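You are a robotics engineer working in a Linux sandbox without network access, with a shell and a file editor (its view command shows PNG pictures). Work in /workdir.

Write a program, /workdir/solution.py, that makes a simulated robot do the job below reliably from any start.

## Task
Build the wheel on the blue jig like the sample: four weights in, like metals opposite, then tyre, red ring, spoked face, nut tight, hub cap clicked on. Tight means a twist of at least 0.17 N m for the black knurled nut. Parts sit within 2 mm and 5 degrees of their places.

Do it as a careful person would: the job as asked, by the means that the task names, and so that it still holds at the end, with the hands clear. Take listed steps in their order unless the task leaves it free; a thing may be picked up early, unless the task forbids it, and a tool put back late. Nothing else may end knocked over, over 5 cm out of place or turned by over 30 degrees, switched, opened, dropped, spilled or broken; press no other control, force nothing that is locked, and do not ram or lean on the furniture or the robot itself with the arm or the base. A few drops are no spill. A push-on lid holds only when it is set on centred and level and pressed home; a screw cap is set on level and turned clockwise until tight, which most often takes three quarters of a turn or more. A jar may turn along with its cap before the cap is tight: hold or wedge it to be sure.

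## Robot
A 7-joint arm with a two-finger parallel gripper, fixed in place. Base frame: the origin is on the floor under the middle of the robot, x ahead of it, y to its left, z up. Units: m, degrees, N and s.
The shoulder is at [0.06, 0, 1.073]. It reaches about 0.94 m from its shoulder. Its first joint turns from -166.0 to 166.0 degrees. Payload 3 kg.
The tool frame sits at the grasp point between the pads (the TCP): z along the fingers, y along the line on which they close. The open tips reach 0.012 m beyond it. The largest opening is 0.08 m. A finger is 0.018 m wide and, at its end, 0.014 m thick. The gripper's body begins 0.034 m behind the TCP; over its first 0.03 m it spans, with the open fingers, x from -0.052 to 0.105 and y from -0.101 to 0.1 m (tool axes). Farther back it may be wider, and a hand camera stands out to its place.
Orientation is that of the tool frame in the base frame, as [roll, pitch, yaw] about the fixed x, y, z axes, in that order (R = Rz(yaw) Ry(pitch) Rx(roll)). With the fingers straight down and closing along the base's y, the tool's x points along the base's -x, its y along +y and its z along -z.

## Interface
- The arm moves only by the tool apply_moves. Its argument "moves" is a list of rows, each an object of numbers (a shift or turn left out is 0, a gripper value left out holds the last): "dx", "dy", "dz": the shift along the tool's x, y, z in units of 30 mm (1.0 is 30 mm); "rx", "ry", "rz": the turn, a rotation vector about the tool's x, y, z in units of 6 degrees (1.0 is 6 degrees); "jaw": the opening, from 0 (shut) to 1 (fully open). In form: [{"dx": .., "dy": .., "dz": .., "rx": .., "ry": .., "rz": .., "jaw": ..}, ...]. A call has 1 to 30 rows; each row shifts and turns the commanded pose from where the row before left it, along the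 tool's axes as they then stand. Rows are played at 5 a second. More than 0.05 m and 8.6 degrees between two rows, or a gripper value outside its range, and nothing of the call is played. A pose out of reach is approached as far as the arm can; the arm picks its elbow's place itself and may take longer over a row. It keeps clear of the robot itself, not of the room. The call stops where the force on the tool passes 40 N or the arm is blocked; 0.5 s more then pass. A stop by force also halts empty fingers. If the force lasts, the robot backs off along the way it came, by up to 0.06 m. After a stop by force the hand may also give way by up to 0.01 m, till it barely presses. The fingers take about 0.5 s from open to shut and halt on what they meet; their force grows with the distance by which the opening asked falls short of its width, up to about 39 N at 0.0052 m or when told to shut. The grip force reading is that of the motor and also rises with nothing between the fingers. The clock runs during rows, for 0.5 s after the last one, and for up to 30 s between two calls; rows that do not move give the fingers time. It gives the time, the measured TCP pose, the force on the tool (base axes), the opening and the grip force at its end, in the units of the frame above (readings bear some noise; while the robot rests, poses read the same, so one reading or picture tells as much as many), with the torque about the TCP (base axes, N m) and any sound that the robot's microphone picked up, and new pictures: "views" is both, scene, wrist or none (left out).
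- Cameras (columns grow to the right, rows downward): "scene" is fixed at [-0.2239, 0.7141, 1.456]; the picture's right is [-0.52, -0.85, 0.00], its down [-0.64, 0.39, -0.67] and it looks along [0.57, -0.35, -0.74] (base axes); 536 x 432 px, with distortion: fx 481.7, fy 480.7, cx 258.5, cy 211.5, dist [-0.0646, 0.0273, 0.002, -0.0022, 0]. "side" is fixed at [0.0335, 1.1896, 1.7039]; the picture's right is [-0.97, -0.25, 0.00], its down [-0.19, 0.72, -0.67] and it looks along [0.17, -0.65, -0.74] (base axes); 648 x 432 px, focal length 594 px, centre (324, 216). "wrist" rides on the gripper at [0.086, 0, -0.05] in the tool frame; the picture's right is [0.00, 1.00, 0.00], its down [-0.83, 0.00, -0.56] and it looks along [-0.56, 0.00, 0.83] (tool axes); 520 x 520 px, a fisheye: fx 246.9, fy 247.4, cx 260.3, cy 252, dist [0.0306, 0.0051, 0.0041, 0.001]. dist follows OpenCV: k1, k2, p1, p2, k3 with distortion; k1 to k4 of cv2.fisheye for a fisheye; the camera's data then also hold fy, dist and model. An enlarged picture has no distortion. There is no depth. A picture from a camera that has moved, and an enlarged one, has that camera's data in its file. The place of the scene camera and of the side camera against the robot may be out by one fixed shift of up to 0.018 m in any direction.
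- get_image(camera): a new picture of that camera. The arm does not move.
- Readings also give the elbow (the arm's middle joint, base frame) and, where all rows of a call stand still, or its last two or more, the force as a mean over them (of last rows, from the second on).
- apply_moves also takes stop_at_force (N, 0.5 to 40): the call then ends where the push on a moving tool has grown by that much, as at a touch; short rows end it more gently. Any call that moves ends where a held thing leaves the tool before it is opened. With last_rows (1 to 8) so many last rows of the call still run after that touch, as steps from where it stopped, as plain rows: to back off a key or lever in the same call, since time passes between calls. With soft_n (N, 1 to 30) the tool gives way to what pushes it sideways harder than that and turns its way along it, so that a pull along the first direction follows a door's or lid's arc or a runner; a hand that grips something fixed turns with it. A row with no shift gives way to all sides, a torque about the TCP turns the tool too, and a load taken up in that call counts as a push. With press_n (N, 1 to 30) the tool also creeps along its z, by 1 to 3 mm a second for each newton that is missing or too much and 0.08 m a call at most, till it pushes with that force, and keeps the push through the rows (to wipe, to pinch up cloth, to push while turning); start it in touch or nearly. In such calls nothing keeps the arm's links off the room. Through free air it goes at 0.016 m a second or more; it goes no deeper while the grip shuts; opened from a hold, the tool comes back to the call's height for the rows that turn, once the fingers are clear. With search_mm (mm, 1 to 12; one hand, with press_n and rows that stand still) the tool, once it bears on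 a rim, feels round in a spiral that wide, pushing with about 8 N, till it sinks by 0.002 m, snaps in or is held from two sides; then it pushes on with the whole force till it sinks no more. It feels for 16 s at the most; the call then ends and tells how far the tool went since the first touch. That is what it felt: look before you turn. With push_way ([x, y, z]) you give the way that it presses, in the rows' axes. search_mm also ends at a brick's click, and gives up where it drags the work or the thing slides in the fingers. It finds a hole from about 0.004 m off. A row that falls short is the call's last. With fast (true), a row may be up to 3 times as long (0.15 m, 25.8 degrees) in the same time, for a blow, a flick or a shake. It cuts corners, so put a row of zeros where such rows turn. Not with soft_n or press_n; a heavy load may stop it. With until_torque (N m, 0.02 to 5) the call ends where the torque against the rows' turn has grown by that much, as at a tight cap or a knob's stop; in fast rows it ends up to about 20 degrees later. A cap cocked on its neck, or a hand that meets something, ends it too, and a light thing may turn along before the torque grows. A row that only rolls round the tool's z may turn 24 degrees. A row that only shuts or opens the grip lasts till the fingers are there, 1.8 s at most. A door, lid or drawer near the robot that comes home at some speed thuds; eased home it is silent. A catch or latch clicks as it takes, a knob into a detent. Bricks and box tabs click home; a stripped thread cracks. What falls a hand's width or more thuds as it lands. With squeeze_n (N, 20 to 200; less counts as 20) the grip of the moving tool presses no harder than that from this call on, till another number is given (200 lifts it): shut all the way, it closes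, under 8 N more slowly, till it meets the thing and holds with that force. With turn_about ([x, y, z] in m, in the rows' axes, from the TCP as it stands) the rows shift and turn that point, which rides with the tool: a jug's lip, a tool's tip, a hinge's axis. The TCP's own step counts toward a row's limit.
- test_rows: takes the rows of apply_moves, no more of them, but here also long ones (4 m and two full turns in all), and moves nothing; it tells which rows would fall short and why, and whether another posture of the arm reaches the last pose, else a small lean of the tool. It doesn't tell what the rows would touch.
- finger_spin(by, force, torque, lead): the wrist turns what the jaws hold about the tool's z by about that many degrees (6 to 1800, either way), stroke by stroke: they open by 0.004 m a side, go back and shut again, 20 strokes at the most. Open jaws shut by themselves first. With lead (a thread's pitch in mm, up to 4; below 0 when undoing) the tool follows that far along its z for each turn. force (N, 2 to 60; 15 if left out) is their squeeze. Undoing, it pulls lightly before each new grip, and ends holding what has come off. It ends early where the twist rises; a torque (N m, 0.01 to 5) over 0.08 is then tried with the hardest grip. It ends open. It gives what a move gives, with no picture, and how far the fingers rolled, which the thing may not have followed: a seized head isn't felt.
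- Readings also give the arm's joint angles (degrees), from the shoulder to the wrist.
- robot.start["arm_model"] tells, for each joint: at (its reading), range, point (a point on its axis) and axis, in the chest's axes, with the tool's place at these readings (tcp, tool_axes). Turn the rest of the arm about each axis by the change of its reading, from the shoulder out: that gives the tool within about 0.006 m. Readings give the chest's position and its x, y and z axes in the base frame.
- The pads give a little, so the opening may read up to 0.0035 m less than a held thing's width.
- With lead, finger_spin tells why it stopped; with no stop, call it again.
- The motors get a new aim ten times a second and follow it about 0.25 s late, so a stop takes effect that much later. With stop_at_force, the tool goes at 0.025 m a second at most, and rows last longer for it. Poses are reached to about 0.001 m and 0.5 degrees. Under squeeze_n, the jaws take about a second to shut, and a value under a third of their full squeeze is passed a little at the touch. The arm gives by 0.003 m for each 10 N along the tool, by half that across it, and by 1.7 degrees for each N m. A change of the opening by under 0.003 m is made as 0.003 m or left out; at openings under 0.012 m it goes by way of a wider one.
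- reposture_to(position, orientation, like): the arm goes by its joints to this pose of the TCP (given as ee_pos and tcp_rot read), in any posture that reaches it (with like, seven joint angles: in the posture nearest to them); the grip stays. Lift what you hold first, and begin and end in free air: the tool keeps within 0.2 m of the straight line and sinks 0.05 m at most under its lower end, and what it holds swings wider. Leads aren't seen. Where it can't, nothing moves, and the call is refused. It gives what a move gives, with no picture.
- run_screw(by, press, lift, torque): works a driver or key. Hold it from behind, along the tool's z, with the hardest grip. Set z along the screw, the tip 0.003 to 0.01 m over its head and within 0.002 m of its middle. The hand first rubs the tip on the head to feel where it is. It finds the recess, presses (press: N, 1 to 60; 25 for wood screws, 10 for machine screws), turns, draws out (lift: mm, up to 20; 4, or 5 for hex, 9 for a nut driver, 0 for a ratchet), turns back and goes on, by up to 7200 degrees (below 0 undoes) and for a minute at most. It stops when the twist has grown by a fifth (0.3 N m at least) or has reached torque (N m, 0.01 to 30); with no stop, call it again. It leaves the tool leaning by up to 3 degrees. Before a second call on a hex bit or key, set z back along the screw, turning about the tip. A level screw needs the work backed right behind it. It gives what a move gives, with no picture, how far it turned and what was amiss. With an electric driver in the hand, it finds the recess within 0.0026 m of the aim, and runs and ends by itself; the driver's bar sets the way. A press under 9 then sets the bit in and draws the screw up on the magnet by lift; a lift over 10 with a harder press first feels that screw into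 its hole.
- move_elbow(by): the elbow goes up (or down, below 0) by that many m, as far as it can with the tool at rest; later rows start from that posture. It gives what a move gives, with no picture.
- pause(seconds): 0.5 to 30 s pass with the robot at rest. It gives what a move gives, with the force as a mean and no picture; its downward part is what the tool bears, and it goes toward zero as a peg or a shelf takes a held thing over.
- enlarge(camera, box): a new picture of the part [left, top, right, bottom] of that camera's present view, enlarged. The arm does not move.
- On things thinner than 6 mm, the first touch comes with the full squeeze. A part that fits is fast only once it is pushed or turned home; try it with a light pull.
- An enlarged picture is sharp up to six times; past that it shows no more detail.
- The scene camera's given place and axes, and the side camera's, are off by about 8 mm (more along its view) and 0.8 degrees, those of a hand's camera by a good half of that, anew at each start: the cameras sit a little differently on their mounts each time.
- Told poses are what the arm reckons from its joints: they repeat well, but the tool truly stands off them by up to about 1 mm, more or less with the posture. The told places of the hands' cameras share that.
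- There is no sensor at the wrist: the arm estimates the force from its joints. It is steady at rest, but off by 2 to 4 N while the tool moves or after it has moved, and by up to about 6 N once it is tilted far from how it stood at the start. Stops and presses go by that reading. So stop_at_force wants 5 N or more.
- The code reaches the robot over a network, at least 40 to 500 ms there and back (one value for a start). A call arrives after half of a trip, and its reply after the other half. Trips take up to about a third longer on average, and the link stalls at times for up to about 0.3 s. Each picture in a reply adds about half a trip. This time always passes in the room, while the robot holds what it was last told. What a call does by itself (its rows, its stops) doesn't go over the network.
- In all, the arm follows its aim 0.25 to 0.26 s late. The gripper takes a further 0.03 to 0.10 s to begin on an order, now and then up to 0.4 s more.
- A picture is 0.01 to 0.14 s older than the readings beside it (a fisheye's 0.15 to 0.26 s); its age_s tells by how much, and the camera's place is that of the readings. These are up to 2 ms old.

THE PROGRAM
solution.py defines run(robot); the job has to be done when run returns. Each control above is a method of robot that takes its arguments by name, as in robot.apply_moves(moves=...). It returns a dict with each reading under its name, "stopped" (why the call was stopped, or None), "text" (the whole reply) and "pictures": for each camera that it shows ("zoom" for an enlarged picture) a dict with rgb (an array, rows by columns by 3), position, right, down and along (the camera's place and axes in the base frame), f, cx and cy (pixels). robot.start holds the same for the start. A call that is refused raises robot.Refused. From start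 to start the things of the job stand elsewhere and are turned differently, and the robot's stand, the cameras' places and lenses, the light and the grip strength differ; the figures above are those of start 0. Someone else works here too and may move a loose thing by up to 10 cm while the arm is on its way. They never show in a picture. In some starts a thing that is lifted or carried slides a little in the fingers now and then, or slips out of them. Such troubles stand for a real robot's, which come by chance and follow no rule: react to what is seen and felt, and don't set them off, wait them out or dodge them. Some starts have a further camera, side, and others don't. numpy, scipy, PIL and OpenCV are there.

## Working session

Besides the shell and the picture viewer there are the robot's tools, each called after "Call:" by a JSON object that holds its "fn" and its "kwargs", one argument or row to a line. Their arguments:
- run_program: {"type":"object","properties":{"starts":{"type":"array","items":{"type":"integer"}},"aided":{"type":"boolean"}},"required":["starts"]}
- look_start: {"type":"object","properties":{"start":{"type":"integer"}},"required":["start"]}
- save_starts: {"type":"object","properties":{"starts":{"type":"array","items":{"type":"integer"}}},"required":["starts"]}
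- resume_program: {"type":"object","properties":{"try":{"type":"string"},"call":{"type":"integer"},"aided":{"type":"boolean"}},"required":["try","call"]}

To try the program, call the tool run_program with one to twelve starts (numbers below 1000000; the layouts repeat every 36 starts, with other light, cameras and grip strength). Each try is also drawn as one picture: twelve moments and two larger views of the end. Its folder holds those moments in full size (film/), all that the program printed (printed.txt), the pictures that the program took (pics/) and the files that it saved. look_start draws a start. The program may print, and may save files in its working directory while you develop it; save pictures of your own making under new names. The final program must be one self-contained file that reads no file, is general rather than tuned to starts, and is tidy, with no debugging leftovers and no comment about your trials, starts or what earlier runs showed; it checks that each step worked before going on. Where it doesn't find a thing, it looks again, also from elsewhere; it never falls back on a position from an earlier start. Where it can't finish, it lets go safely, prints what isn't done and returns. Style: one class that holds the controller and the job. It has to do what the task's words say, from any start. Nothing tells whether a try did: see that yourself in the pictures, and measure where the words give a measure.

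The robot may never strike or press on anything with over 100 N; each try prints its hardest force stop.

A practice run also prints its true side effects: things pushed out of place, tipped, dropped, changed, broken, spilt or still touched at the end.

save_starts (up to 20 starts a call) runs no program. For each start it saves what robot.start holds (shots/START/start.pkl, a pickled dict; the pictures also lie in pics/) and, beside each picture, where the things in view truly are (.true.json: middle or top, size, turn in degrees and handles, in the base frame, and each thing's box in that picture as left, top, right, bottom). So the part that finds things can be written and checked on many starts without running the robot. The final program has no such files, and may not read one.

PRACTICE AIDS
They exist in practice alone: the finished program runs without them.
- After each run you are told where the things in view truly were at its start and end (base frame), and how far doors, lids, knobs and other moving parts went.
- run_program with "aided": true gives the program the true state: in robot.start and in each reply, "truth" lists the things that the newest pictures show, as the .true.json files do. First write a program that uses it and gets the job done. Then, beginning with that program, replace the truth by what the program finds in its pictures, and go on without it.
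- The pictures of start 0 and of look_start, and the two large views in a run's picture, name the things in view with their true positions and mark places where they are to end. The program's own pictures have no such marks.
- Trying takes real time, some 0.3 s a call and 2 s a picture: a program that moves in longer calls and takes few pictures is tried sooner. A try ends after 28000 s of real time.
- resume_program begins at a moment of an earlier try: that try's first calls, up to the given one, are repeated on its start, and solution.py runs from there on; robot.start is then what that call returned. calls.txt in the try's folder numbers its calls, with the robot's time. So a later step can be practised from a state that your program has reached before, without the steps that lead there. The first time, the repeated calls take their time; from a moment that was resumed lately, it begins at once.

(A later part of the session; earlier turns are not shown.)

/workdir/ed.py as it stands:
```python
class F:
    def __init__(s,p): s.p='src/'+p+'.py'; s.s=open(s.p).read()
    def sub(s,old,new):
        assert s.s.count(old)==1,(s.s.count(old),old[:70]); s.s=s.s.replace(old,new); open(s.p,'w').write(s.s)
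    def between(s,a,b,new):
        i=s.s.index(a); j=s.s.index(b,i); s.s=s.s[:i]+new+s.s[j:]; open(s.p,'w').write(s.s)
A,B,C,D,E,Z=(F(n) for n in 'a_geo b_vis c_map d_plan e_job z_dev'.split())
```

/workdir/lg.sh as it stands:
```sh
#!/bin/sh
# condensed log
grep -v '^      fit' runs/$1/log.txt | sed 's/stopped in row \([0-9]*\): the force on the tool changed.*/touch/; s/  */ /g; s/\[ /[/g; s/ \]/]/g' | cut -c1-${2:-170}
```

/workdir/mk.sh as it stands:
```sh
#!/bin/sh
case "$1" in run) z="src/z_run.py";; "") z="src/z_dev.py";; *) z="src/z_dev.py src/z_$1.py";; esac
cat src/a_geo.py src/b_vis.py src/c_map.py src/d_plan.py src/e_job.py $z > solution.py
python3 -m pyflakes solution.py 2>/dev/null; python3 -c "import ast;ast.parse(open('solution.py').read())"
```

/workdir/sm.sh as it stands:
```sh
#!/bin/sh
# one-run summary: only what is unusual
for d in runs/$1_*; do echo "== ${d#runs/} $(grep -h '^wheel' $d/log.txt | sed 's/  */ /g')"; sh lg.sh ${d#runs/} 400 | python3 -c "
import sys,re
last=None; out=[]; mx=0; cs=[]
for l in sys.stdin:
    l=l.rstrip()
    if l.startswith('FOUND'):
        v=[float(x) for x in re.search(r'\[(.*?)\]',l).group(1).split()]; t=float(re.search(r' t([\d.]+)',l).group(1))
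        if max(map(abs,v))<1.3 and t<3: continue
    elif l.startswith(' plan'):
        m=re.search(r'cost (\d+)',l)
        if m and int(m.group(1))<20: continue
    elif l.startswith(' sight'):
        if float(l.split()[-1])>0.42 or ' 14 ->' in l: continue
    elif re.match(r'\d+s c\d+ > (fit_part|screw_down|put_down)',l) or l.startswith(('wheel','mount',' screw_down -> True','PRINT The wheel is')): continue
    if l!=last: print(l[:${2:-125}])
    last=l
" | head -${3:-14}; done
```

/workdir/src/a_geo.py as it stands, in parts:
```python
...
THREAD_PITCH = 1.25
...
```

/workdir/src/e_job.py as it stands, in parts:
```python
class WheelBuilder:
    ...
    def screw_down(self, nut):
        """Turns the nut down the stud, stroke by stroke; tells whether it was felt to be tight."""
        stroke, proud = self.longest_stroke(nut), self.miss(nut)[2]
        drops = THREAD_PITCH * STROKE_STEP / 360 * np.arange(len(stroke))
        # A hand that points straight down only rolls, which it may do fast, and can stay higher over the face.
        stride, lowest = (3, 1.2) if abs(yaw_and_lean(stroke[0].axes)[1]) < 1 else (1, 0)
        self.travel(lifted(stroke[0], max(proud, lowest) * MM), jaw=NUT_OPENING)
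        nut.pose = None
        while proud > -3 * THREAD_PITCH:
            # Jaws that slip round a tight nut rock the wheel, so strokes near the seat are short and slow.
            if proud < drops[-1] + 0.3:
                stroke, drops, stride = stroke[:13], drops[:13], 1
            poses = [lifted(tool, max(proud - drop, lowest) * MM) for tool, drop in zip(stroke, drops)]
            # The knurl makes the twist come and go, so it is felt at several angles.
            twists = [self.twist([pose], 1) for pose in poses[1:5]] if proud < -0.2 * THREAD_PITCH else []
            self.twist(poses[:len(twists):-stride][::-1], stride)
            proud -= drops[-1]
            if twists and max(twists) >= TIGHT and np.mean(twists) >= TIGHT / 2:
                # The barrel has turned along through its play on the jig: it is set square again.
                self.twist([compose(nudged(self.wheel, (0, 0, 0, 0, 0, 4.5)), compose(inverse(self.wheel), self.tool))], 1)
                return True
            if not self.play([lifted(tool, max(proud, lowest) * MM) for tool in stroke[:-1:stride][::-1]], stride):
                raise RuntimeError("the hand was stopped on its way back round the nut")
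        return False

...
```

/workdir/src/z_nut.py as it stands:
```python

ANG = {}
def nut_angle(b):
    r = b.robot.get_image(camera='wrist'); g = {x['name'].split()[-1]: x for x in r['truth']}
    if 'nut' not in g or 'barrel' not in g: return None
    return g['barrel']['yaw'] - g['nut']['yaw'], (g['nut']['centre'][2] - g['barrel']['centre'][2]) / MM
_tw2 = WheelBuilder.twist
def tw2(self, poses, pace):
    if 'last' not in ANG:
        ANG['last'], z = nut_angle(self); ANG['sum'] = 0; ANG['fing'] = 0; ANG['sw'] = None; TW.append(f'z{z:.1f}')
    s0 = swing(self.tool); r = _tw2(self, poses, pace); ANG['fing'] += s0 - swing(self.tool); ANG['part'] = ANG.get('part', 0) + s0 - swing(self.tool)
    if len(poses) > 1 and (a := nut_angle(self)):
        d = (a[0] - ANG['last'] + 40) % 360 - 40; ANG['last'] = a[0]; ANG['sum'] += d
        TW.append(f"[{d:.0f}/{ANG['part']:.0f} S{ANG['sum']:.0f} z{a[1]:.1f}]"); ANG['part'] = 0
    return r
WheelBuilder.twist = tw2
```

Call:
{"fn": "run_program", "kwargs": {
  "starts": [1085,158,155,159,160,161],
  "aided": true
}}

```text
start 1085: the program ran to its end; ended at 296 s after 233 calls; force stops 0; side effects: none; picture: runs/054_start1085/film.png
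truly, at the start (base frame, m): brass wheel weight middle [0.133, 0.659, 0.763], turned -107.0 degrees; brass wheel weight middle [0.147, 0.6, 0.763], turned 162.0 degrees; steel wheel weight middle [0.305, 0.602, 0.763], turned -27.0 degrees; steel wheel weight middle [0.206, 0.605, 0.763], turned 177.0 degrees; knobbly crawler tyre middle [0.26, 0.688, 0.768], turned -3.0 degrees; red bead ring middle [0.039, 0.628, 0.754], turned -93.0 degrees; spoked wheel face middle [0.129, 0.713, 0.754], turned -179.0 degrees; black knurled nut middle [0.147, 0.784, 0.757], turned -44.0 degrees; yellow hub cap middle [0.44, 0.686, 0.755], turned 101.0 degrees; grey rim barrel middle [0.395, 0.77, 0.799], turned 0.0 degrees
truly, at the end (base frame, m): brass wheel weight middle [0.379, 0.769, 0.794], turned -108.0 degrees; brass wheel weight middle [0.411, 0.77, 0.794], turned -178.0 degrees; steel wheel weight middle [0.395, 0.786, 0.794], turned 51.0 degrees; steel wheel weight middle [0.395, 0.754, 0.794], turned -122.0 degrees; knobbly crawler tyre middle [0.395, 0.77, 0.794], turned -12.0 degrees; red bead ring middle [0.396, 0.769, 0.812], turned -86.0 degrees; spoked wheel face middle [0.396, 0.769, 0.816], turned -166.0 degrees; black knurled nut middle [0.395, 0.77, 0.835], turned -45.0 degrees; yellow hub cap middle [0.44, 0.686, 0.755], turned 101.0 degrees; grey rim barrel middle [0.395, 0.77, 0.799], turned 0.0 degrees; wooden weight block middle [0.257, 0.808, 0.756], turned 0.0 degrees; finished sample wheel middle [0.56, 0.82, 0.788], turned 0.0 degrees; sample sign middle [0.56, 0.725, 0.763], turned 0.0 degrees; steel parts dish middle [0.28, 0.935, 0.771], turned 0.0 degrees; parts scale tare button middle [0.555, 0.934, 0.769], slid to -0.0 (shut 0.0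, open 0.002); parts scale middle [0.5, 1.02, 0.759], turned 0.0 degrees
truly, parts that move: brake knob turns from -120 (shut) to 120 (open) degrees: -0 at the start, -0 to -0 on the way, -0 at the end; steering trim knob turns from -120 (shut) to 120 (open) degrees: -0 at the start, -0 to -0 on the way, -0 at the end; steering rate knob turns from -120 (shut) to 120 (open) degrees: -0 at the start, -0 to -0 on the way, -0 at the end; throttle rate knob turns from -120 (shut) to 120 (open) degrees: -0 at the start, -0 to -0 on the way, -0 at the end; throttle trim knob turns from -120 (shut) to 120 (open) degrees: -0 at the start, -0 to -0 on the way, -0 at the end; parts scale tare button slides from 0 (shut) to 2 (open) mm: -0 at the start, -0 to -0 on the way, -0 at the end
)
                     ~~~~~~~~~^^^^^^
  File "solution.py", line 1664, in nut_angle
    r = b.robot.get_image(camera='wrist'); g = {x['name'].split()[-1]: x for x in r['truth']}
  File "solution.py", line 1646, in call
    if r['stopped'] or heard or opts or VERBOSE or max(np.abs(r['ft_force'])) > 8:
                                                              ~^^^^^^^^^^^^
KeyError: 'ft_force'

start 158: the program ran to its end; ended at 288 s after 233 calls; force stops 0; side effects: none; picture: runs/054_start158/film.png
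truly, at the start (base frame, m): brass wheel weight middle [0.171, 0.74, 0.763], turned 86.0 degrees; brass wheel weight middle [0.241, 0.749, 0.763], turned 42.0 degrees; steel wheel weight middle [0.404, 0.56, 0.763], turned 63.0 degrees; steel wheel weight middle [0.36, 0.56, 0.763], turned 119.0 degrees; knobbly crawler tyre middle [0.367, 0.635, 0.768], turned 0.0 degrees; red bead ring middle [0.257, 0.632, 0.754], turned -13.0 degrees; spoked wheel face middle [0.155, 0.656, 0.754], turned 102.0 degrees; black knurled nut middle [0.204, 0.59, 0.757], turned -142.0 degrees; yellow hub cap middle [0.35, 0.712, 0.755], turned -58.0 degrees
truly, at the end (base frame, m): brass wheel weight middle [0.478, 0.72, 0.794], turned 78.0 degrees; brass wheel weight middle [0.51, 0.72, 0.794], turned 48.0 degrees; steel wheel weight middle [0.495, 0.736, 0.794], turned -25.0 degrees; steel wheel weight middle [0.495, 0.704, 0.794], turned 84.0 degrees; knobbly crawler tyre middle [0.495, 0.72, 0.794], turned -9.0 degrees; red bead ring middle [0.494, 0.72, 0.812], turned 6.0 degrees; spoked wheel face middle [0.494, 0.72, 0.816], turned 115.0 degrees; black knurled nut middle [0.495, 0.72, 0.835], turned -127.0 degrees; yellow hub cap middle [0.35, 0.712, 0.755], turned -58.0 degrees; grey rim barrel middle [0.495, 0.72, 0.799], turned 0.0 degrees; wooden weight block middle [0.357, 0.758, 0.756], turned 0.0 degrees; finished sample wheel middle [0.66, 0.77, 0.788], turned 0.0 degrees; sample sign middle [0.66, 0.675, 0.763], turned 0.0 degrees; steel parts dish middle [0.38, 0.885, 0.771], turned 0.0 degrees; parts scale tare button middle [0.655, 0.884, 0.769], slid to -0.0 (shut 0.0, open 0.002); parts scale middle [0.6, 0.97, 0.759], turned 0.0 degrees
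truly, parts that move: brake knob turns from -120 (shut) to 120 (open) degrees: -0 at the start, -0 to -0 on the way, -0 at the end; throttle rate knob turns from -120 (shut) to 120 (open) degrees: -0 at the start, -0 to -0 on the way, -0 at the end; steering rate knob turns from -120 (shut) to 120 (open) degrees: -0 at the start, -0 to -0 on the way, -0 at the end; parts scale tare button slides from 0 (shut) to 2 (open) mm: -0 at the start, -0 to -0 on the way, -0 at the end
)
                     ~~~~~~~~~^^^^^^
  File "solution.py", line 1664, in nut_angle
    r = b.robot.get_image(camera='wrist'); g = {x['name'].split()[-1]: x for x in r['truth']}
  File "solution.py", line 1646, in call
    if r['stopped'] or heard or opts or VERBOSE or max(np.abs(r['ft_force'])) > 8:
                                                              ~^^^^^^^^^^^^
KeyError: 'ft_force'

start 155: the program ran to its end; ended at 309 s after 238 calls; force stops 0; side effects: none; picture: runs/054_start155/film.png
truly, at the start (base frame, m): brass wheel weight middle [0.101, 0.727, 0.763], turned -67.0 degrees; brass wheel weight middle [0.217, 0.572, 0.763], turned 22.0 degrees; steel wheel weight middle [0.229, 0.71, 0.763], turned -7.0 degrees; steel wheel weight middle [0.283, 0.707, 0.763], turned -133.0 degrees; knobbly crawler tyre middle [0.295, 0.618, 0.768], turned 4.0 degrees; red bead ring middle [0.152, 0.556, 0.754], turned -27.0 degrees; spoked wheel face middle [0.18, 0.681, 0.754], turned 1.0 degrees; black knurled nut middle [0.091, 0.647, 0.757], turned 152.0 degrees; yellow hub cap middle [0.543, 0.632, 0.755], turned 54.0 degrees
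truly, at the end (base frame, m): brass wheel weight middle [0.379, 0.72, 0.794], turned -93.0 degrees; brass wheel weight middle [0.411, 0.719, 0.794], turned 18.0 degrees; steel wheel weight middle [0.395, 0.704, 0.794], turned -112.0 degrees; steel wheel weight middle [0.395, 0.735, 0.794], turned -59.0 degrees; knobbly crawler tyre middle [0.395, 0.719, 0.794], turned -4.0 degrees; red bead ring middle [0.395, 0.719, 0.812], turned -28.0 degrees; spoked wheel face middle [0.395, 0.719, 0.816], turned -60.0 degrees; black knurled nut middle [0.395, 0.72, 0.835], turned 142.0 degrees; yellow hub cap middle [0.543, 0.632, 0.755], turned 54.0 degrees; grey rim barrel middle [0.395, 0.72, 0.799], turned 0.0 degrees; wooden weight block middle [0.257, 0.758, 0.756], turned 0.0 degrees; finished sample wheel middle [0.56, 0.77, 0.788], turned 0.0 degrees; sample sign middle [0.56, 0.675, 0.763], turned 0.0 degrees; steel parts dish middle [0.28, 0.885, 0.771], turned 0.0 degrees; parts scale tare button middle [0.555, 0.884, 0.769], slid to -0.0 (shut 0.0, open 0.002); parts scale middle [0.5, 0.97, 0.759], turned 0.0 degrees
truly, parts that move: brake knob turns from -120 (shut) to 120 (open) degrees: -0 at the start, -0 to -0 on the way, -0 at the end; throttle rate knob turns from -120 (shut) to 120 (open) degrees: -0 at the start, -0 to -0 on the way, -0 at the end; steering rate knob turns from -120 (shut) to 120 (open) degrees: -0 at the start, -0 to -0 on the way, -0 at the end; throttle trim knob turns from -120 (shut) to 120 (open) degrees: -0 at the start, -0 to -0 on the way, -0 at the end; steering trim knob turns from -120 (shut) to 120 (open) degrees: -0 at the start, -0 to -0 on the way, -0 at the end; parts scale tare button slides from 0 (shut) to 2 (open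) mm: -0 at the start, -0 to -0 on the way, -0 at the end
)
                     ~~~~~~~~~^^^^^^
  File "solution.py", line 1664, in nut_angle
    r = b.robot.get_image(camera='wrist'); g = {x['name'].split()[-1]: x for x in r['truth']}
  File "solution.py", line 1646, in call
    if r['stopped'] or heard or opts or VERBOSE or max(np.abs(r['ft_force'])) > 8:
                                                              ~^^^^^^^^^^^^
KeyError: 'ft_force'

start 159: the program ran to its end; ended at 328 s after 275 calls; force stops 0; side effects: none; picture: runs/054_start159/film.png
truly, at the start (base frame, m): brass wheel weight middle [0.146, 0.585, 0.763], turned 89.0 degrees; brass wheel weight middle [0.138, 0.677, 0.763], turned -11.0 degrees; steel wheel weight middle [0.266, 0.507, 0.763], turned 3.0 degrees; steel wheel weight middle [0.309, 0.503, 0.763], turned 68.0 degrees; knobbly crawler tyre middle [0.303, 0.608, 0.768], turned 179.0 degrees; red bead ring middle [0.096, 0.532, 0.754], turned -96.0 degrees; spoked wheel face middle [0.213, 0.658, 0.754], turned 0.0 degrees; black knurled nut middle [0.22, 0.53, 0.757], turned 21.0 degrees; yellow hub cap middle [0.528, 0.587, 0.755], turned 25.0 degrees
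truly, at the end (base frame, m): brass wheel weight middle [0.461, 0.67, 0.794], turned 67.0 degrees; brass wheel weight middle [0.43, 0.67, 0.794], turned -36.0 degrees; steel wheel weight middle [0.445, 0.654, 0.794], turned -117.0 degrees; steel wheel weight middle [0.445, 0.685, 0.794], turned -25.0 degrees; knobbly crawler tyre middle [0.445, 0.67, 0.794], turned 172.0 degrees; red bead ring middle [0.445, 0.67, 0.812], turned -116.0 degrees; spoked wheel face middle [0.445, 0.669, 0.816], turned -19.0 degrees; black knurled nut middle [0.445, 0.67, 0.835], turned 6.0 degrees; yellow hub cap middle [0.528, 0.587, 0.755], turned 25.0 degrees; grey rim barrel middle [0.445, 0.67, 0.799], turned 0.0 degrees; wooden weight block middle [0.307, 0.708, 0.756], turned 0.0 degrees; finished sample wheel middle [0.61, 0.72, 0.788], turned 0.0 degrees; sample sign middle [0.61, 0.625, 0.763], turned 0.0 degrees; steel parts dish middle [0.33, 0.835, 0.771], turned 0.0 degrees; parts scale tare button middle [0.605, 0.834, 0.769], slid to -0.0 (shut 0.0, open 0.002); parts scale middle [0.55, 0.92, 0.759], turned 0.0 degrees
truly, parts that move: top amber parts case right latch turns from 0 (shut) to 90 (open) degrees: -0 at the start, -0 to -0 on the way, -0 at the end; parts scale tare button slides from 0 (shut) to 2 (open) mm: -0 at the start, -0 to -0 on the way, -0 at the end
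Trying again: the steel weight slipped out of the fingers
Trying again: the red ring slipped out of the fingers
Trying again: the red ring is no longer where it was
)
                     ~~~~~~~~~^^^^^^
  File "solution.py", line 1664, in nut_angle
    r = b.robot.get_image(camera='wrist'); g = {x['name'].split()[-1]: x for x in r['truth']}
  File "solution.py", line 1646, in call
    if r['stopped'] or heard or opts or VERBOSE or max(np.abs(r['ft_force'])) > 8:
                                                              ~^^^^^^^^^^^^
KeyError: 'ft_force'

start 160: the program ran to its end; ended at 298 s after 234 calls; force stops 0; side effects: none; picture: runs/054_start160/film.png
truly, at the start (base frame, m): brass wheel weight middle [0.26, 0.714, 0.763], turned -132.0 degrees; brass wheel weight middle [-0.001, 0.61, 0.763], turned -31.0 degrees; steel wheel weight middle [0.229, 0.728, 0.763], turned 68.0 degrees; steel wheel weight middle [0.239, 0.772, 0.767], turned 5.0 degrees; knobbly crawler tyre middle [0.218, 0.641, 0.768], turned 0.0 degrees; red bead ring middle [0.098, 0.608, 0.754], turned -133.0 degrees; spoked wheel face middle [0.118, 0.698, 0.754], turned 163.0 degrees; black knurled nut middle [0.367, 0.624, 0.757], turned 101.0 degrees; yellow hub cap middle [0.216, 0.556, 0.755], turned -175.0 degrees
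truly, at the end (base frame, m): brass wheel weight middle [0.361, 0.72, 0.794], turned -161.0 degrees; brass wheel weight middle [0.329, 0.719, 0.794], turned -67.0 degrees; steel wheel weight middle [0.345, 0.704, 0.794], turned -54.0 degrees; steel wheel weight middle [0.345, 0.736, 0.794], turned 157.0 degrees; knobbly crawler tyre middle [0.345, 0.72, 0.794], turned -4.0 degrees; red bead ring middle [0.345, 0.72, 0.812], turned -149.0 degrees; spoked wheel face middle [0.345, 0.72, 0.816], turned 144.0 degrees; black knurled nut middle [0.345, 0.72, 0.835], turned 36.0 degrees; yellow hub cap middle [0.216, 0.556, 0.755], turned -175.0 degrees; grey rim barrel middle [0.345, 0.72, 0.799], turned 0.0 degrees; finished sample wheel middle [0.51, 0.77, 0.788], turned 0.0 degrees; wooden weight block middle [0.188, 0.767, 0.756], turned 5.0 degrees; sample sign middle [0.51, 0.675, 0.763], turned 0.0 degrees; steel parts dish middle [0.23, 0.885, 0.771], turned 0.0 degrees; parts scale tare button middle [0.505, 0.884, 0.769], slid to -0.0 (shut 0.0, open 0.002); parts scale middle [0.45, 0.97, 0.759], turned 0.0 degrees
truly, parts that move: brake knob turns from -120 (shut) to 120 (open) degrees: -0 at the start, -0 to -0 on the way, -0 at the end; throttle rate knob turns from -120 (shut) to 120 (open) degrees: -0 at the start, -0 to -0 on the way, -0 at the end; steering rate knob turns from -120 (shut) to 120 (open) degrees: -0 at the start, -0 to -0 on the way, -0 at the end; parts scale tare button slides from 0 (shut) to 2 (open) mm: -0 at the start, -0 to -0 on the way, -0 at the end
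)
                     ~~~~~~~~~^^^^^^
  File "solution.py", line 1664, in nut_angle
    r = b.robot.get_image(camera='wrist'); g = {x['name'].split()[-1]: x for x in r['truth']}
  File "solution.py", line 1646, in call
    if r['stopped'] or heard or opts or VERBOSE or max(np.abs(r['ft_force'])) > 8:
                                                              ~^^^^^^^^^^^^
KeyError: 'ft_force'

start 161: the program ran to its end; ended at 392 s after 259 calls; force stops 0; side effects: none; picture: runs/054_start161/film.png
truly, at the start (base frame, m): brass wheel weight middle [0.08, 0.714, 0.763], turned 104.0 degrees; brass wheel weight middle [0.261, 0.786, 0.763], turned -19.0 degrees; steel wheel weight middle [0.043, 0.613, 0.763], turned 36.0 degrees; steel wheel weight middle [0.082, 0.551, 0.763], turned -7.0 degrees; knobbly crawler tyre middle [0.267, 0.635, 0.768], turned 0.0 degrees; red bead ring middle [0.156, 0.597, 0.754], turned 7.0 degrees; spoked wheel face middle [0.143, 0.713, 0.754], turned 75.0 degrees; black knurled nut middle [0.234, 0.553, 0.757], turned 91.0 degrees; yellow hub cap middle [0.216, 0.713, 0.755], turned 25.0 degrees; wooden weight block middle [0.257, 0.758, 0.756], turned 0.0 degrees; grey rim barrel middle [0.395, 0.72, 0.799], turned 0.0 degrees
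truly, at the end (base frame, m): brass wheel weight middle [0.378, 0.72, 0.794], turned 75.0 degrees; brass wheel weight middle [0.411, 0.72, 0.794], turned -58.0 degrees; steel wheel weight middle [0.395, 0.704, 0.794], turned -80.0 degrees; steel wheel weight middle [0.395, 0.736, 0.794], turned 44.0 degrees; knobbly crawler tyre middle [0.395, 0.72, 0.794], turned -12.0 degrees; red bead ring middle [0.394, 0.719, 0.812], turned -9.0 degrees; spoked wheel face middle [0.395, 0.72, 0.816], turned 37.0 degrees; black knurled nut middle [0.395, 0.72, 0.835], turned 24.0 degrees; yellow hub cap middle [0.216, 0.713, 0.755], turned 25.0 degrees; grey rim barrel middle [0.395, 0.72, 0.799], turned 0.0 degrees; wooden weight block middle [0.257, 0.758, 0.756], turned 0.0 degrees; finished sample wheel middle [0.56, 0.77, 0.788], turned 0.0 degrees; sample sign middle [0.56, 0.675, 0.763], turned 0.0 degrees; steel parts dish middle [0.28, 0.885, 0.771], turned 0.0 degrees; parts scale tare button middle [0.555, 0.884, 0.769], slid to -0.0 (shut 0.0, open 0.002); parts scale middle [0.5, 0.97, 0.759], turned 0.0 degrees
truly, parts that move: brake knob turns from -120 (shut) to 120 (open) degrees: -0 at the start, -0 to -0 on the way, -0 at the end; throttle rate knob turns from -120 (shut) to 120 (open) degrees: -0 at the start, -0 to -0 on the way, -0 at the end; steering rate knob turns from -120 (shut) to 120 (open) degrees: -0 at the start, -0 to -0 on the way, -0 at the end; throttle trim knob turns from -120 (shut) to 120 (open) degrees: -0 at the start, -0 to -0 on the way, -0 at the end; steering trim knob turns from -120 (shut) to 120 (open) degrees: -0 at the start, -0 to -0 on the way, -0 at the end; parts scale tare button slides from 0 (shut) to 2 (open) mm: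 -0 at the start, -0 to -0 on the way, -0 at the end
Trying again: the fingers didn't close on the nut
)
                     ~~~~~~~~~^^^^^^
  File "solution.py", line 1664, in nut_angle
    r = b.robot.get_image(camera='wrist'); g = {x['name'].split()[-1]: x for x in r['truth']}
  File "solution.py", line 1646, in call
    if r['stopped'] or heard or opts or VERBOSE or max(np.abs(r['ft_force'])) > 8:
                                                              ~^^^^^^^^^^^^
KeyError: 'ft_force'
```

```bash
cd /workdir; grep -H '^twists\|^stroke' runs/054*/log.txt | cut -c6- | sed 's/log.txt//' ; grep -h 'stop_at_force.: 25' runs/054*/log.txt | cut -c1-150
```

```text
054_start1085/:stroke 15 lean -24 swings 238 126
054_start1085/:twists
054_start155/:stroke 36 lean 0 swings 375 95
054_start155/:twists
054_start158/:stroke 15 lean -24 swings 237 125
054_start158/:twists
054_start159/:stroke 36 lean 0 swings 372 92
054_start159/:twists
054_start160/:stroke 36 lean 0 swings 372 92
054_start160/:twists
054_start161/:stroke 36 lean 0 swings 375 95
054_start161/:twists
```

```bash
cd /workdir && sed -i 's/b.robot.get_image/b.robot.r.get_image/' src/z_nut.py && sh mk.sh nut && sh lg.sh 054_start161 200 | grep -B8 -A14 "didn't close"; sh lg.sh 054_start159 170 | grep -A22 "ring slipped"
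```

```text
FOUND ring [-0.4 -0.5 -0.1] t0.1 f77 TRUE [0.9 -0.8 46.1] t0 err [-1.2 0.3 -0.1]
301s c205 > fit_part face
 plan face -> cost 5 w 50 held 5.5 lean 0>0 roll 0 sw 303>301 tilt 0>0
 sight face 8 -> [142.6 712.9 750.] t0 0.7946
FOUND face [0.2 0.6 0.4] t0.1 f85 TRUE [0.9 0.2 50.1] t0 err [-0.6 0.5 0.5]
330s c224 > fit_part nut
 plan nut -> cost 1 w 24 held 5.8 lean 0>0 roll 0 sw 300>301 tilt 0>0
 sight nut 8 -> [233. 553.1 750.] t0 0.519
PRINT Trying again: the fingers didn't close on the nut
342s c232 > fit_part nut
342s c232 > search 
 sight nut 14 -> [285.2 575.8 752.6] t0 0.545
 sight nut 14 -> [285.5 575.9 750.] t0 0.4935
FOUND nut [-108.4 -143.9 -70.5] t0.0 f92 TRUE [-108.1 -143.8 -8.9] t0 err [-0.2 -0.1 -0.2]
 plan nut -> cost 1 w 24 held 5.8 lean 0>0 roll 0 sw 298>301 tilt 0>0
 sight nut 8 -> [285.6 576. 750.] t0 0.5201
387s c256 > screw_down nut
stroke 36 lean 0 swings 375 95
twists
Traceback (most recent call last):
 File "solution.py", line 1658, in run
 try: b.build()
 ~~~~~~~^^
PRINT Trying again: the red ring slipped out of the fingers
244s c203 > fit_part ring
244s c203 > search 
 sight ring 14 -> [185.6 595.5 750.] t0 0.7246
 sight ring 14 -> [185.4 594.7 750.] t0 0.7174
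FOUND ring [-260. -74.7 -58.1] t0.0 f67 TRUE [-260.4 -74.4 -11.9] t0 err [0.4 -0.3 0.]
 plan ring -> cost 6 w 58 held 5.0 lean 0>0 roll 0 sw 299>300 tilt 0>0
 sight ring 8 -> [191.6 592.3 750.] t0 0.06031
PRINT Trying again: the red ring is no longer where it was
258s c214 > fit_part ring
258s c214 > search 
 sight ring 14 -> [259.4 584.4 750.] t0 0.7054
 sight ring 14 -> [259.6 583.9 750.] t0 0.7152
FOUND ring [-185.9 -85.5 -58.1] t0.0 f70 TRUE [-186.4 -85.4 -11.9] t0 err [0.6 -0.1 0.]
 plan ring -> cost 6 w 58 held 5.0 lean 0>0 roll 0 sw 299>300 tilt 0>0
 sight ring 8 -> [259.9 583.7 750.] t0 0.8037
FOUND ring [0.2 0.1 -0.1] t0.1 f78 TRUE [-0.4 0.7 46.1] t0 err [0.6 -0.6 -0.1]
286s c239 > fit_part face
 plan face -> cost 5 w 50 held 5.5 lean 0>0 roll 0 sw 302>300 tilt 0>0
 sight face 8 -> [213.6 657.5 750.] t0 0.7913
FOUND face [0. -0.4 0.5] t0.1 f86 TRUE [-0.5 -0.1 50.3] t0 err [0.5 -0.3 0.4]
309s c258 > fit_part nut
 plan nut -> cost 1 w 24 held 5.8 lean 0>0 roll 0 sw 303>300 tilt 0>0
```

Call:
{"fn": "run_program", "kwargs": {
  "starts": [1085,158,160,162],
  "aided": true
}}

```text
start 1085: the program ran to its end; ended at 519 s after 354 calls; force stops 0; side effects: none; picture: runs/055_start1085/film.png
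truly, at the start (base frame, m): brass wheel weight middle [0.133, 0.659, 0.763], turned -107.0 degrees; brass wheel weight middle [0.147, 0.6, 0.763], turned 162.0 degrees; steel wheel weight middle [0.305, 0.602, 0.763], turned -27.0 degrees; steel wheel weight middle [0.206, 0.605, 0.763], turned 177.0 degrees; knobbly crawler tyre middle [0.26, 0.688, 0.768], turned -3.0 degrees; red bead ring middle [0.039, 0.628, 0.754], turned -93.0 degrees; spoked wheel face middle [0.129, 0.713, 0.754], turned -179.0 degrees; black knurled nut middle [0.147, 0.784, 0.757], turned -44.0 degrees; yellow hub cap middle [0.44, 0.686, 0.755], turned 101.0 degrees; grey rim barrel middle [0.395, 0.77, 0.799], turned 0.0 degrees
truly, at the end (base frame, m): brass wheel weight middle [0.378, 0.77, 0.794], turned -114.0 degrees; brass wheel weight middle [0.411, 0.77, 0.794], turned 175.0 degrees; steel wheel weight middle [0.395, 0.786, 0.794], turned 50.0 degrees; steel wheel weight middle [0.394, 0.754, 0.794], turned -118.0 degrees; knobbly crawler tyre middle [0.394, 0.77, 0.794], turned -13.0 degrees; red bead ring middle [0.394, 0.77, 0.812], turned -89.0 degrees; spoked wheel face middle [0.394, 0.77, 0.816], turned -165.0 degrees; black knurled nut middle [0.395, 0.77, 0.827], turned -90.0 degrees; yellow hub cap middle [0.395, 0.77, 0.836], turned 63.0 degrees; grey rim barrel middle [0.395, 0.77, 0.799], turned -1.0 degrees; wooden weight block middle [0.257, 0.808, 0.756], turned 0.0 degrees; sample sign middle [0.56, 0.725, 0.763], turned 0.0 degrees; finished sample wheel middle [0.56, 0.82, 0.788], turned 0.0 degrees; steel parts dish middle [0.28, 0.935, 0.771], turned 0.0 degrees; parts scale tare button middle [0.555, 0.934, 0.769], slid to -0.0 (shut 0.0, open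 0.002); parts scale middle [0.5, 1.02, 0.759], turned 0.0 degrees
truly, parts that move: brake knob turns from -120 (shut) to 120 (open) degrees: -0 at the start, -0 to -0 on the way, -0 at the end; steering trim knob turns from -120 (shut) to 120 (open) degrees: -0 at the start, -0 to -0 on the way, -0 at the end; steering rate knob turns from -120 (shut) to 120 (open) degrees: -0 at the start, -0 to -0 on the way, -0 at the end; throttle rate knob turns from -120 (shut) to 120 (open) degrees: -0 at the start, -0 to -0 on the way, -0 at the end; throttle trim knob turns from -120 (shut) to 120 (open) degrees: -0 at the start, -0 to -0 on the way, -0 at the end; parts scale tare button slides from 0 (shut) to 2 (open) mm: -0 at the start, -0 to -0 on the way, -0 at the end
The wheel is built.

start 158: the program ran to its end; ended at 547 s after 376 calls; force stops 0; side effects: none; picture: runs/055_start158/film.png
truly, at the start (base frame, m): brass wheel weight middle [0.171, 0.74, 0.763], turned 86.0 degrees; brass wheel weight middle [0.241, 0.749, 0.763], turned 42.0 degrees; steel wheel weight middle [0.404, 0.56, 0.763], turned 63.0 degrees; steel wheel weight middle [0.36, 0.56, 0.763], turned 119.0 degrees; knobbly crawler tyre middle [0.367, 0.635, 0.768], turned 0.0 degrees; red bead ring middle [0.257, 0.632, 0.754], turned -13.0 degrees; spoked wheel face middle [0.155, 0.656, 0.754], turned 102.0 degrees; black knurled nut middle [0.204, 0.59, 0.757], turned -142.0 degrees; yellow hub cap middle [0.35, 0.712, 0.755], turned -58.0 degrees
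truly, at the end (base frame, m): brass wheel weight middle [0.479, 0.72, 0.794], turned 71.0 degrees; brass wheel weight middle [0.511, 0.72, 0.794], turned 34.0 degrees; steel wheel weight middle [0.495, 0.736, 0.794], turned -23.0 degrees; steel wheel weight middle [0.494, 0.704, 0.794], turned 78.0 degrees; knobbly crawler tyre middle [0.495, 0.72, 0.794], turned -13.0 degrees; red bead ring middle [0.496, 0.72, 0.812], turned 6.0 degrees; spoked wheel face middle [0.496, 0.72, 0.816], turned 110.0 degrees; black knurled nut middle [0.495, 0.72, 0.827], turned 171.0 degrees; yellow hub cap middle [0.495, 0.72, 0.836], turned -63.0 degrees; grey rim barrel middle [0.495, 0.72, 0.799], turned -1.0 degrees; wooden weight block middle [0.357, 0.758, 0.756], turned 0.0 degrees; sample sign middle [0.66, 0.675, 0.763], turned 0.0 degrees; finished sample wheel middle [0.66, 0.77, 0.788], turned 0.0 degrees; steel parts dish middle [0.38, 0.885, 0.771], turned 0.0 degrees; parts scale tare button middle [0.655, 0.884, 0.769], slid to -0.0 (shut 0.0, open 0.002); parts scale middle [0.6, 0.97, 0.759], turned 0.0 degrees
truly, parts that move: brake knob turns from -120 (shut) to 120 (open) degrees: -0 at the start, -0 to -0 on the way, -0 at the end; throttle rate knob turns from -120 (shut) to 120 (open) degrees: -0 at the start, -0 to -0 on the way, -0 at the end; steering rate knob turns from -120 (shut) to 120 (open) degrees: -0 at the start, -0 to -0 on the way, -0 at the end; parts scale tare button slides from 0 (shut) to 2 (open) mm: -0 at the start, -0 to -0 on the way, -0 at the end
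Trying again: the hub cap is no longer where it was
The wheel is built.

start 160: the program ran to its end; ended at 439 s after 324 calls; force stops 0; side effects: none; picture: runs/055_start160/film.png
truly, at the start (base frame, m): brass wheel weight middle [0.26, 0.714, 0.763], turned -132.0 degrees; brass wheel weight middle [-0.001, 0.61, 0.763], turned -31.0 degrees; steel wheel weight middle [0.229, 0.728, 0.763], turned 68.0 degrees; steel wheel weight middle [0.239, 0.772, 0.767], turned 5.0 degrees; knobbly crawler tyre middle [0.218, 0.641, 0.768], turned 0.0 degrees; red bead ring middle [0.098, 0.608, 0.754], turned -133.0 degrees; spoked wheel face middle [0.118, 0.698, 0.754], turned 163.0 degrees; black knurled nut middle [0.367, 0.624, 0.757], turned 101.0 degrees; yellow hub cap middle [0.216, 0.556, 0.755], turned -175.0 degrees
truly, at the end (base frame, m): brass wheel weight middle [0.362, 0.72, 0.794], turned -154.0 degrees; brass wheel weight middle [0.33, 0.72, 0.794], turned -71.0 degrees; steel wheel weight middle [0.345, 0.704, 0.794], turned -57.0 degrees; steel wheel weight middle [0.346, 0.736, 0.794], turned 158.0 degrees; knobbly crawler tyre middle [0.346, 0.72, 0.794], turned -3.0 degrees; red bead ring middle [0.346, 0.72, 0.812], turned -152.0 degrees; spoked wheel face middle [0.346, 0.72, 0.816], turned 146.0 degrees; black knurled nut middle [0.345, 0.72, 0.827], turned -35.0 degrees; yellow hub cap middle [0.345, 0.72, 0.836], turned 179.0 degrees; grey rim barrel middle [0.345, 0.72, 0.799], turned 0.0 degrees; wooden weight block middle [0.188, 0.767, 0.756], turned 5.0 degrees; sample sign middle [0.51, 0.675, 0.763], turned 0.0 degrees; finished sample wheel middle [0.51, 0.77, 0.788], turned 0.0 degrees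; steel parts dish middle [0.23, 0.885, 0.771], turned 0.0 degrees; parts scale tare button middle [0.505, 0.884, 0.769], slid to -0.0 (shut 0.0, open 0.002); parts scale middle [0.45, 0.97, 0.759], turned 0.0 degrees
truly, parts that move: brake knob turns from -120 (shut) to 120 (open) degrees: -0 at the start, -0 to -0 on the way, -0 at the end; throttle rate knob turns from -120 (shut) to 120 (open) degrees: -0 at the start, -0 to -0 on the way, -0 at the end; steering rate knob turns from -120 (shut) to 120 (open) degrees: -0 at the start, -0 to -0 on the way, -0 at the end; parts scale tare button slides from 0 (shut) to 2 (open) mm: -0 at the start, -0 to -0 on the way, -0 at the end
Trying again: the tyre is no longer where it was
The wheel is built.

start 162: the program ran to its end; ended at 561 s after 356 calls; force stops 0; side effects: none; picture: runs/055_start162/film.png
truly, at the start (base frame, m): brass wheel weight middle [0.301, 0.6, 0.763], turned -98.0 degrees; brass wheel weight middle [0.23, 0.584, 0.763], turned -145.0 degrees; steel wheel weight middle [0.283, 0.688, 0.763], turned 117.0 degrees; steel wheel weight middle [0.308, 0.658, 0.767], turned 0.0 degrees; knobbly crawler tyre middle [0.286, 0.486, 0.768], turned 35.0 degrees; red bead ring middle [0.008, 0.587, 0.754], turned -65.0 degrees; spoked wheel face middle [0.111, 0.615, 0.754], turned 52.0 degrees; black knurled nut middle [0.123, 0.535, 0.757], turned 113.0 degrees; yellow hub cap middle [0.477, 0.601, 0.755], turned 78.0 degrees
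truly, at the end (base frame, m): brass wheel weight middle [0.411, 0.619, 0.794], turned -93.0 degrees; brass wheel weight middle [0.379, 0.62, 0.794], turned -159.0 degrees; steel wheel weight middle [0.395, 0.603, 0.794], turned 107.0 degrees; steel wheel weight middle [0.395, 0.636, 0.794], turned -46.0 degrees; knobbly crawler tyre middle [0.395, 0.62, 0.794], turned 34.0 degrees; red bead ring middle [0.395, 0.619, 0.812], turned -96.0 degrees; spoked wheel face middle [0.395, 0.619, 0.816], turned 29.0 degrees; black knurled nut middle [0.395, 0.62, 0.827], turned 42.0 degrees; yellow hub cap middle [0.395, 0.62, 0.836], turned 101.0 degrees; grey rim barrel middle [0.395, 0.62, 0.799], turned 0.0 degrees; wooden weight block middle [0.257, 0.658, 0.756], turned 0.0 degrees; sample sign middle [0.56, 0.575, 0.763], turned 0.0 degrees; finished sample wheel middle [0.56, 0.67, 0.788], turned 0.0 degrees; steel parts dish middle [0.28, 0.785, 0.771], turned 0.0 degrees; parts scale tare button middle [0.555, 0.784, 0.769], slid to -0.0 (shut 0.0, open 0.002); parts scale middle [0.5, 0.87, 0.759], turned 0.0 degrees
truly, parts that move: brake knob turns from -120 (shut) to 120 (open) degrees: -0 at the start, -0 to -0 on the way, -0 at the end; top amber parts case right latch turns from 0 (shut) to 90 (open) degrees: -0 at the start, -0 to -0 on the way, -0 at the end; middle amber parts case right latch turns from 0 (shut) to 90 (open) degrees: -0 at the start, -0 to -0 on the way, -0 at the end; parts scale tare button slides from 0 (shut) to 2 (open) mm: -0 at the start, -0 to -0 on the way, -0 at the end
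Trying again: the hand met something beside the steel weight
Trying again: the hand met something beside the steel weight
Trying again: the hub cap is no longer where it was
The wheel is built.
```

```bash
cd /workdir; grep -H '^twists\|^stroke' runs/055*/log.txt | cut -c6- | sed 's/log.txt//' ; grep -h 'stop_at_force.: 25' runs/055*/log.txt | cut -c1-150
```

```text
055_start1085/:stroke 15 lean -24 swings 237 125
055_start1085/:twists z36.0 20| [110/113 S110 z36.0] 0| [111/113 S221 z35.0] -4| [113/112 S334 z35.0] -2| [110/112 S444 z35.0] -3| [111/112 S555 z34.0] -2| [111/112 S666 z34.0] 0| [112/111 S778 z33.0] -14| [110/112 S888 z33.0] -9| [111/112 S999 z33.0] 2| [115/112 S1114 z32.0] 2| [112/113 S1226 z32.0] -19| [110/112 S1336 z31.0] -1| [111/112 S1447 z31.0] -16| [113/112 S1560 z31.0] 3| [112/112 S1672 z30.0] 3| [108/113 S1780 z30.0] -1| [113/112 S1893 z29.0] 2| [111/112 S2004 z29.0] -3| [90/96 S2094 z29.0] 15| [82/96 S2176 z29.0] 21 20 7 5 6| [22/95 S2198 z28.0] -6
055_start158/:stroke 15 lean -24 swings 237 125
055_start158/:twists z36.0 -6| [106/112 S106 z36.0] -7| [111/112 S217 z35.0] -13| [114/112 S331 z35.0] 2| [112/112 S443 z35.0] 2| [111/112 S554 z34.0] -9| [112/112 S666 z34.0] 14| [112/112 S778 z33.0] -9| [112/113 S890 z33.0] -1| [113/112 S1003 z33.0] -1| [112/112 S1115 z32.0] 16| [113/113 S1228 z32.0] 6| [112/113 S1340 z31.0] -1| [110/113 S1450 z31.0] -14| [113/112 S1563 z31.0] -6| [112/113 S1675 z30.0] -2| [113/112 S1788 z30.0] 10| [109/113 S1897 z29.0] -10| [114/113 S2011 z29.0] 9| [95/96 S2106 z29.0] 26| [94/96 S2200 z28.0] 14 11 13 5 26| [22/95 S2222 z28.0] 33 11 30 25 14| [3/96 S2225 z28.0] -10
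055_start160/:stroke 36 lean 0 swings 372 92
055_start160/:twists z36.0 3| [275/279 S275 z35.0] 9| [282/281 S557 z34.0] 6| [280/281 S837 z33.0] -8| [281/281 S1118 z32.0] 5| [281/281 S1399 z31.0] 4| [280/281 S1679 z30.0] -1| [280/282 S1959 z29.0] 3| [97/98 S2056 z29.0] 6| [95/96 S2151 z29.0] 37| [69/96 S2220 z28.0] 31 26 6 6 25| [13/96 S2233 z28.0] 15
055_start162/:stroke 36 lean 0 swings 370 90
055_start162/:twists z36.0 -3| [279/280 S279 z35.0] -6| [278/281 S557 z34.0] -9| [280/281 S837 z33.0] -11| [281/281 S1118 z32.0] -1| [278/281 S1396 z31.0] 0| [281/282 S1677 z30.0] 8| [281/281 S1958 z29.0] -2| [95/97 S2053 z29.0] 11| [88/96 S2141 z29.0] 19| [70/96 S2211 z28.0] 13 4 27 20 13| [3/96 S2214 z28.0] 7
      c324 {'stop_at_force': 25} at [394.  769.4 847. ] F [-0.3, -6.6, 18.1] T [-0.15, 0.2, 0.23] w 0.019 25.2  ['heard: snap']  snap
      c345 {'stop_at_force': 25} at [495.1 720.5 847.3] F [-4.2, -7.2, 17.3] T [-0.12, -0.12, 0.14] w 0.0187 38.1  ['heard: snap']  snap
      c304 {'stop_at_force': 25} at [345.3 720.8 847.1] F [-2.6, -8.3, 18.6] T [-0.27, -0.09, 0.0] w 0.0187 40.6  ['heard: snap']  snap
      c336 {'stop_at_force': 25} at [394.7 619.6 846.7] F [-6.1, -6.4, 19.1] T [0.12, -0.41, 0.05] w 0.0189 27.2  ['heard: snap']  snap
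```

```bash
cd /workdir && python3 - <<'EOF'
from ed import *
E.sub('if proud < -0.2 * THREAD_PITCH else','if proud < -0.3 * THREAD_PITCH else')
EOF
sh lg.sh 055_start162 170 | grep -B6 -A22 -m1 "met something"; echo; sh lg.sh 052_start157 170 | grep -B7 -A9 -m1 "met something"
```

```text
FOUND steel [-0.2 -0. -0.3] t0.3 f44 TRUE [-0.1 15.8 27.9] t0 err [-0. 0.1 -0.3]
206s c139 > fit_part steel
 plan steel -> cost 6 w 12 held 10.1 lean 0>0 roll 0 sw 333>209 tilt 0>0
 sight steel 8 -> [282.9 688.8 750.] t0 0.8358
 c142 {} at [286.1 692.4 804.3] F [-1.5, -1.2, 1.0] T [-0.01, -0.17, 0.01] w 0.0207 0.0 touch
 c143 {'stop_at_force': 10} at [285.8 692.5 804.2] F [-2.6, -2.9, 1.3] T [0.35, -0.23, 0.04] w 0.0207 0.0 touch
PRINT Trying again: the hand met something beside the steel weight
220s c146 > fit_part steel
220s c146 > search 
 sight steel 14 -> [282.5 688.7 750.] t0 0.8252
 sight steel 14 -> [282.7 688.8 750.] t0 0.843
FOUND steel [-112.2 84.6 -31.1] t0.0 f47 TRUE [-112.1 67.8 -3.1] t0 err [-0.3 0.8 0.]
 plan steel -> cost 6 w 12 held 10.1 lean 0>0 roll 0 sw 263>209 tilt 0>0
 sight steel 8 -> [282.3 688.9 750.] t0 0.8469
 c155 {} at [287.2 687. 804.3] F [-1.6, -2.9, 0.6] T [0.22, -0.16, 0.07] w 0.0215 0.0 touch
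 c156 {'stop_at_force': 10} at [286.7 687.4 804.] F [-3.2, -4.5, 5.0] T [0.4, -0.23, 0.07] w 0.0211 0.1 touch
PRINT Trying again: the hand met something beside the steel weight
243s c159 > fit_part steel
243s c159 > search 
 sight steel 14 -> [282.5 688.3 750.] t0 0.8383
 sight steel 14 -> [282.6 688.7 750.] t0 0.8617
FOUND steel [-112.4 84.5 -31.1] t0.0 f50 TRUE [-112.1 67.8 -3.1] t0 err [-0.4 0.7 0.]
 plan steel -> cost 10 w 12 held 10.1 lean 0>0 roll 0 sw 207>209 tilt 0>0
 sight steel 8 -> [282.6 689.1 750.] t0 0.7273
FOUND steel [-0.3 0.1 0.1] t0.5 f58 TRUE [0.1 -16.3 28.] t0 err [-0.4 0.4 0.]
280s c185 > fit_part tyre
 plan tyre -> cost 8 w 25 held 9.4 lean 17>17 roll 0 sw 300>300 tilt 0>0
 sight tyre 8 -> [286.2 486.3 750.] t0 0.6734
 GRIP moved True [2.4 -0.1 1.1] 1.6 f60

 sight ring 8 -> [29.9 789.9 750.] t0 0.7985
FOUND ring [-0.4 0. -0.1] t0.1 f68 TRUE [-0.3 -0.5 46.3] t0 err [-0.1 0.5 -0.3]
262s c196 > fit_part face
 plan face -> cost 6 w 50 held 5.5 lean 0>0 roll 0 sw 288>301 tilt 0>0
 sight face 8 -> [149. 786.1 750.] t0 0.8415
 c199 {} at [148.6 785.6 775.1] F [0.0, -0.6, 0.7] T [-0.01, -0.06, 0.26] w 0.0592 0.7 touch
 c200 {'stop_at_force': 10} at [149.5 786.5 775.4] F [0.7, -1.2, -0.3] T [0.07, 0.02, 0.24] w 0.0592 0.1 touch
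PRINT Trying again: the hand met something beside the spoked face
274s c203 > fit_part face
274s c203 > search 
 sight face 14 -> [149. 786.6 750.] t0 0.7862
 sight face 14 -> [148.9 786.7 750.] t0 0.705
FOUND face [-144.4 202.2 -61.4] t0.0 f71 TRUE [-144.3 200.5 -11.7] t0 err [-0.1 1.7 0.5]
 plan face -> cost 6 w 50 held 5.5 lean 0>0 roll 0 sw 353>301 tilt 0>0
 sight face 8 -> [148.6 786.2 750.] t0 0.8081
FOUND face [0. 0. 0.6] t0.1 f79 TRUE [-0.1 -0.7 50.5] t0 err [0.1 0.7 0.3]
308s c228 > fit_part nut
```

```bash
cd /workdir && sed -i 's/log(.twists., \*TW)/log("twists", *TW[-14:])/' src/z_dev.py && sed -i "s/'wheel', 'mount'/'wheel','mount','stroke','twists'/; s/('wheel','mount',' screw/('wheel','mount','stroke','twists',' screw/" sm.sh && sh mk.sh
```

```text
(no output)
```

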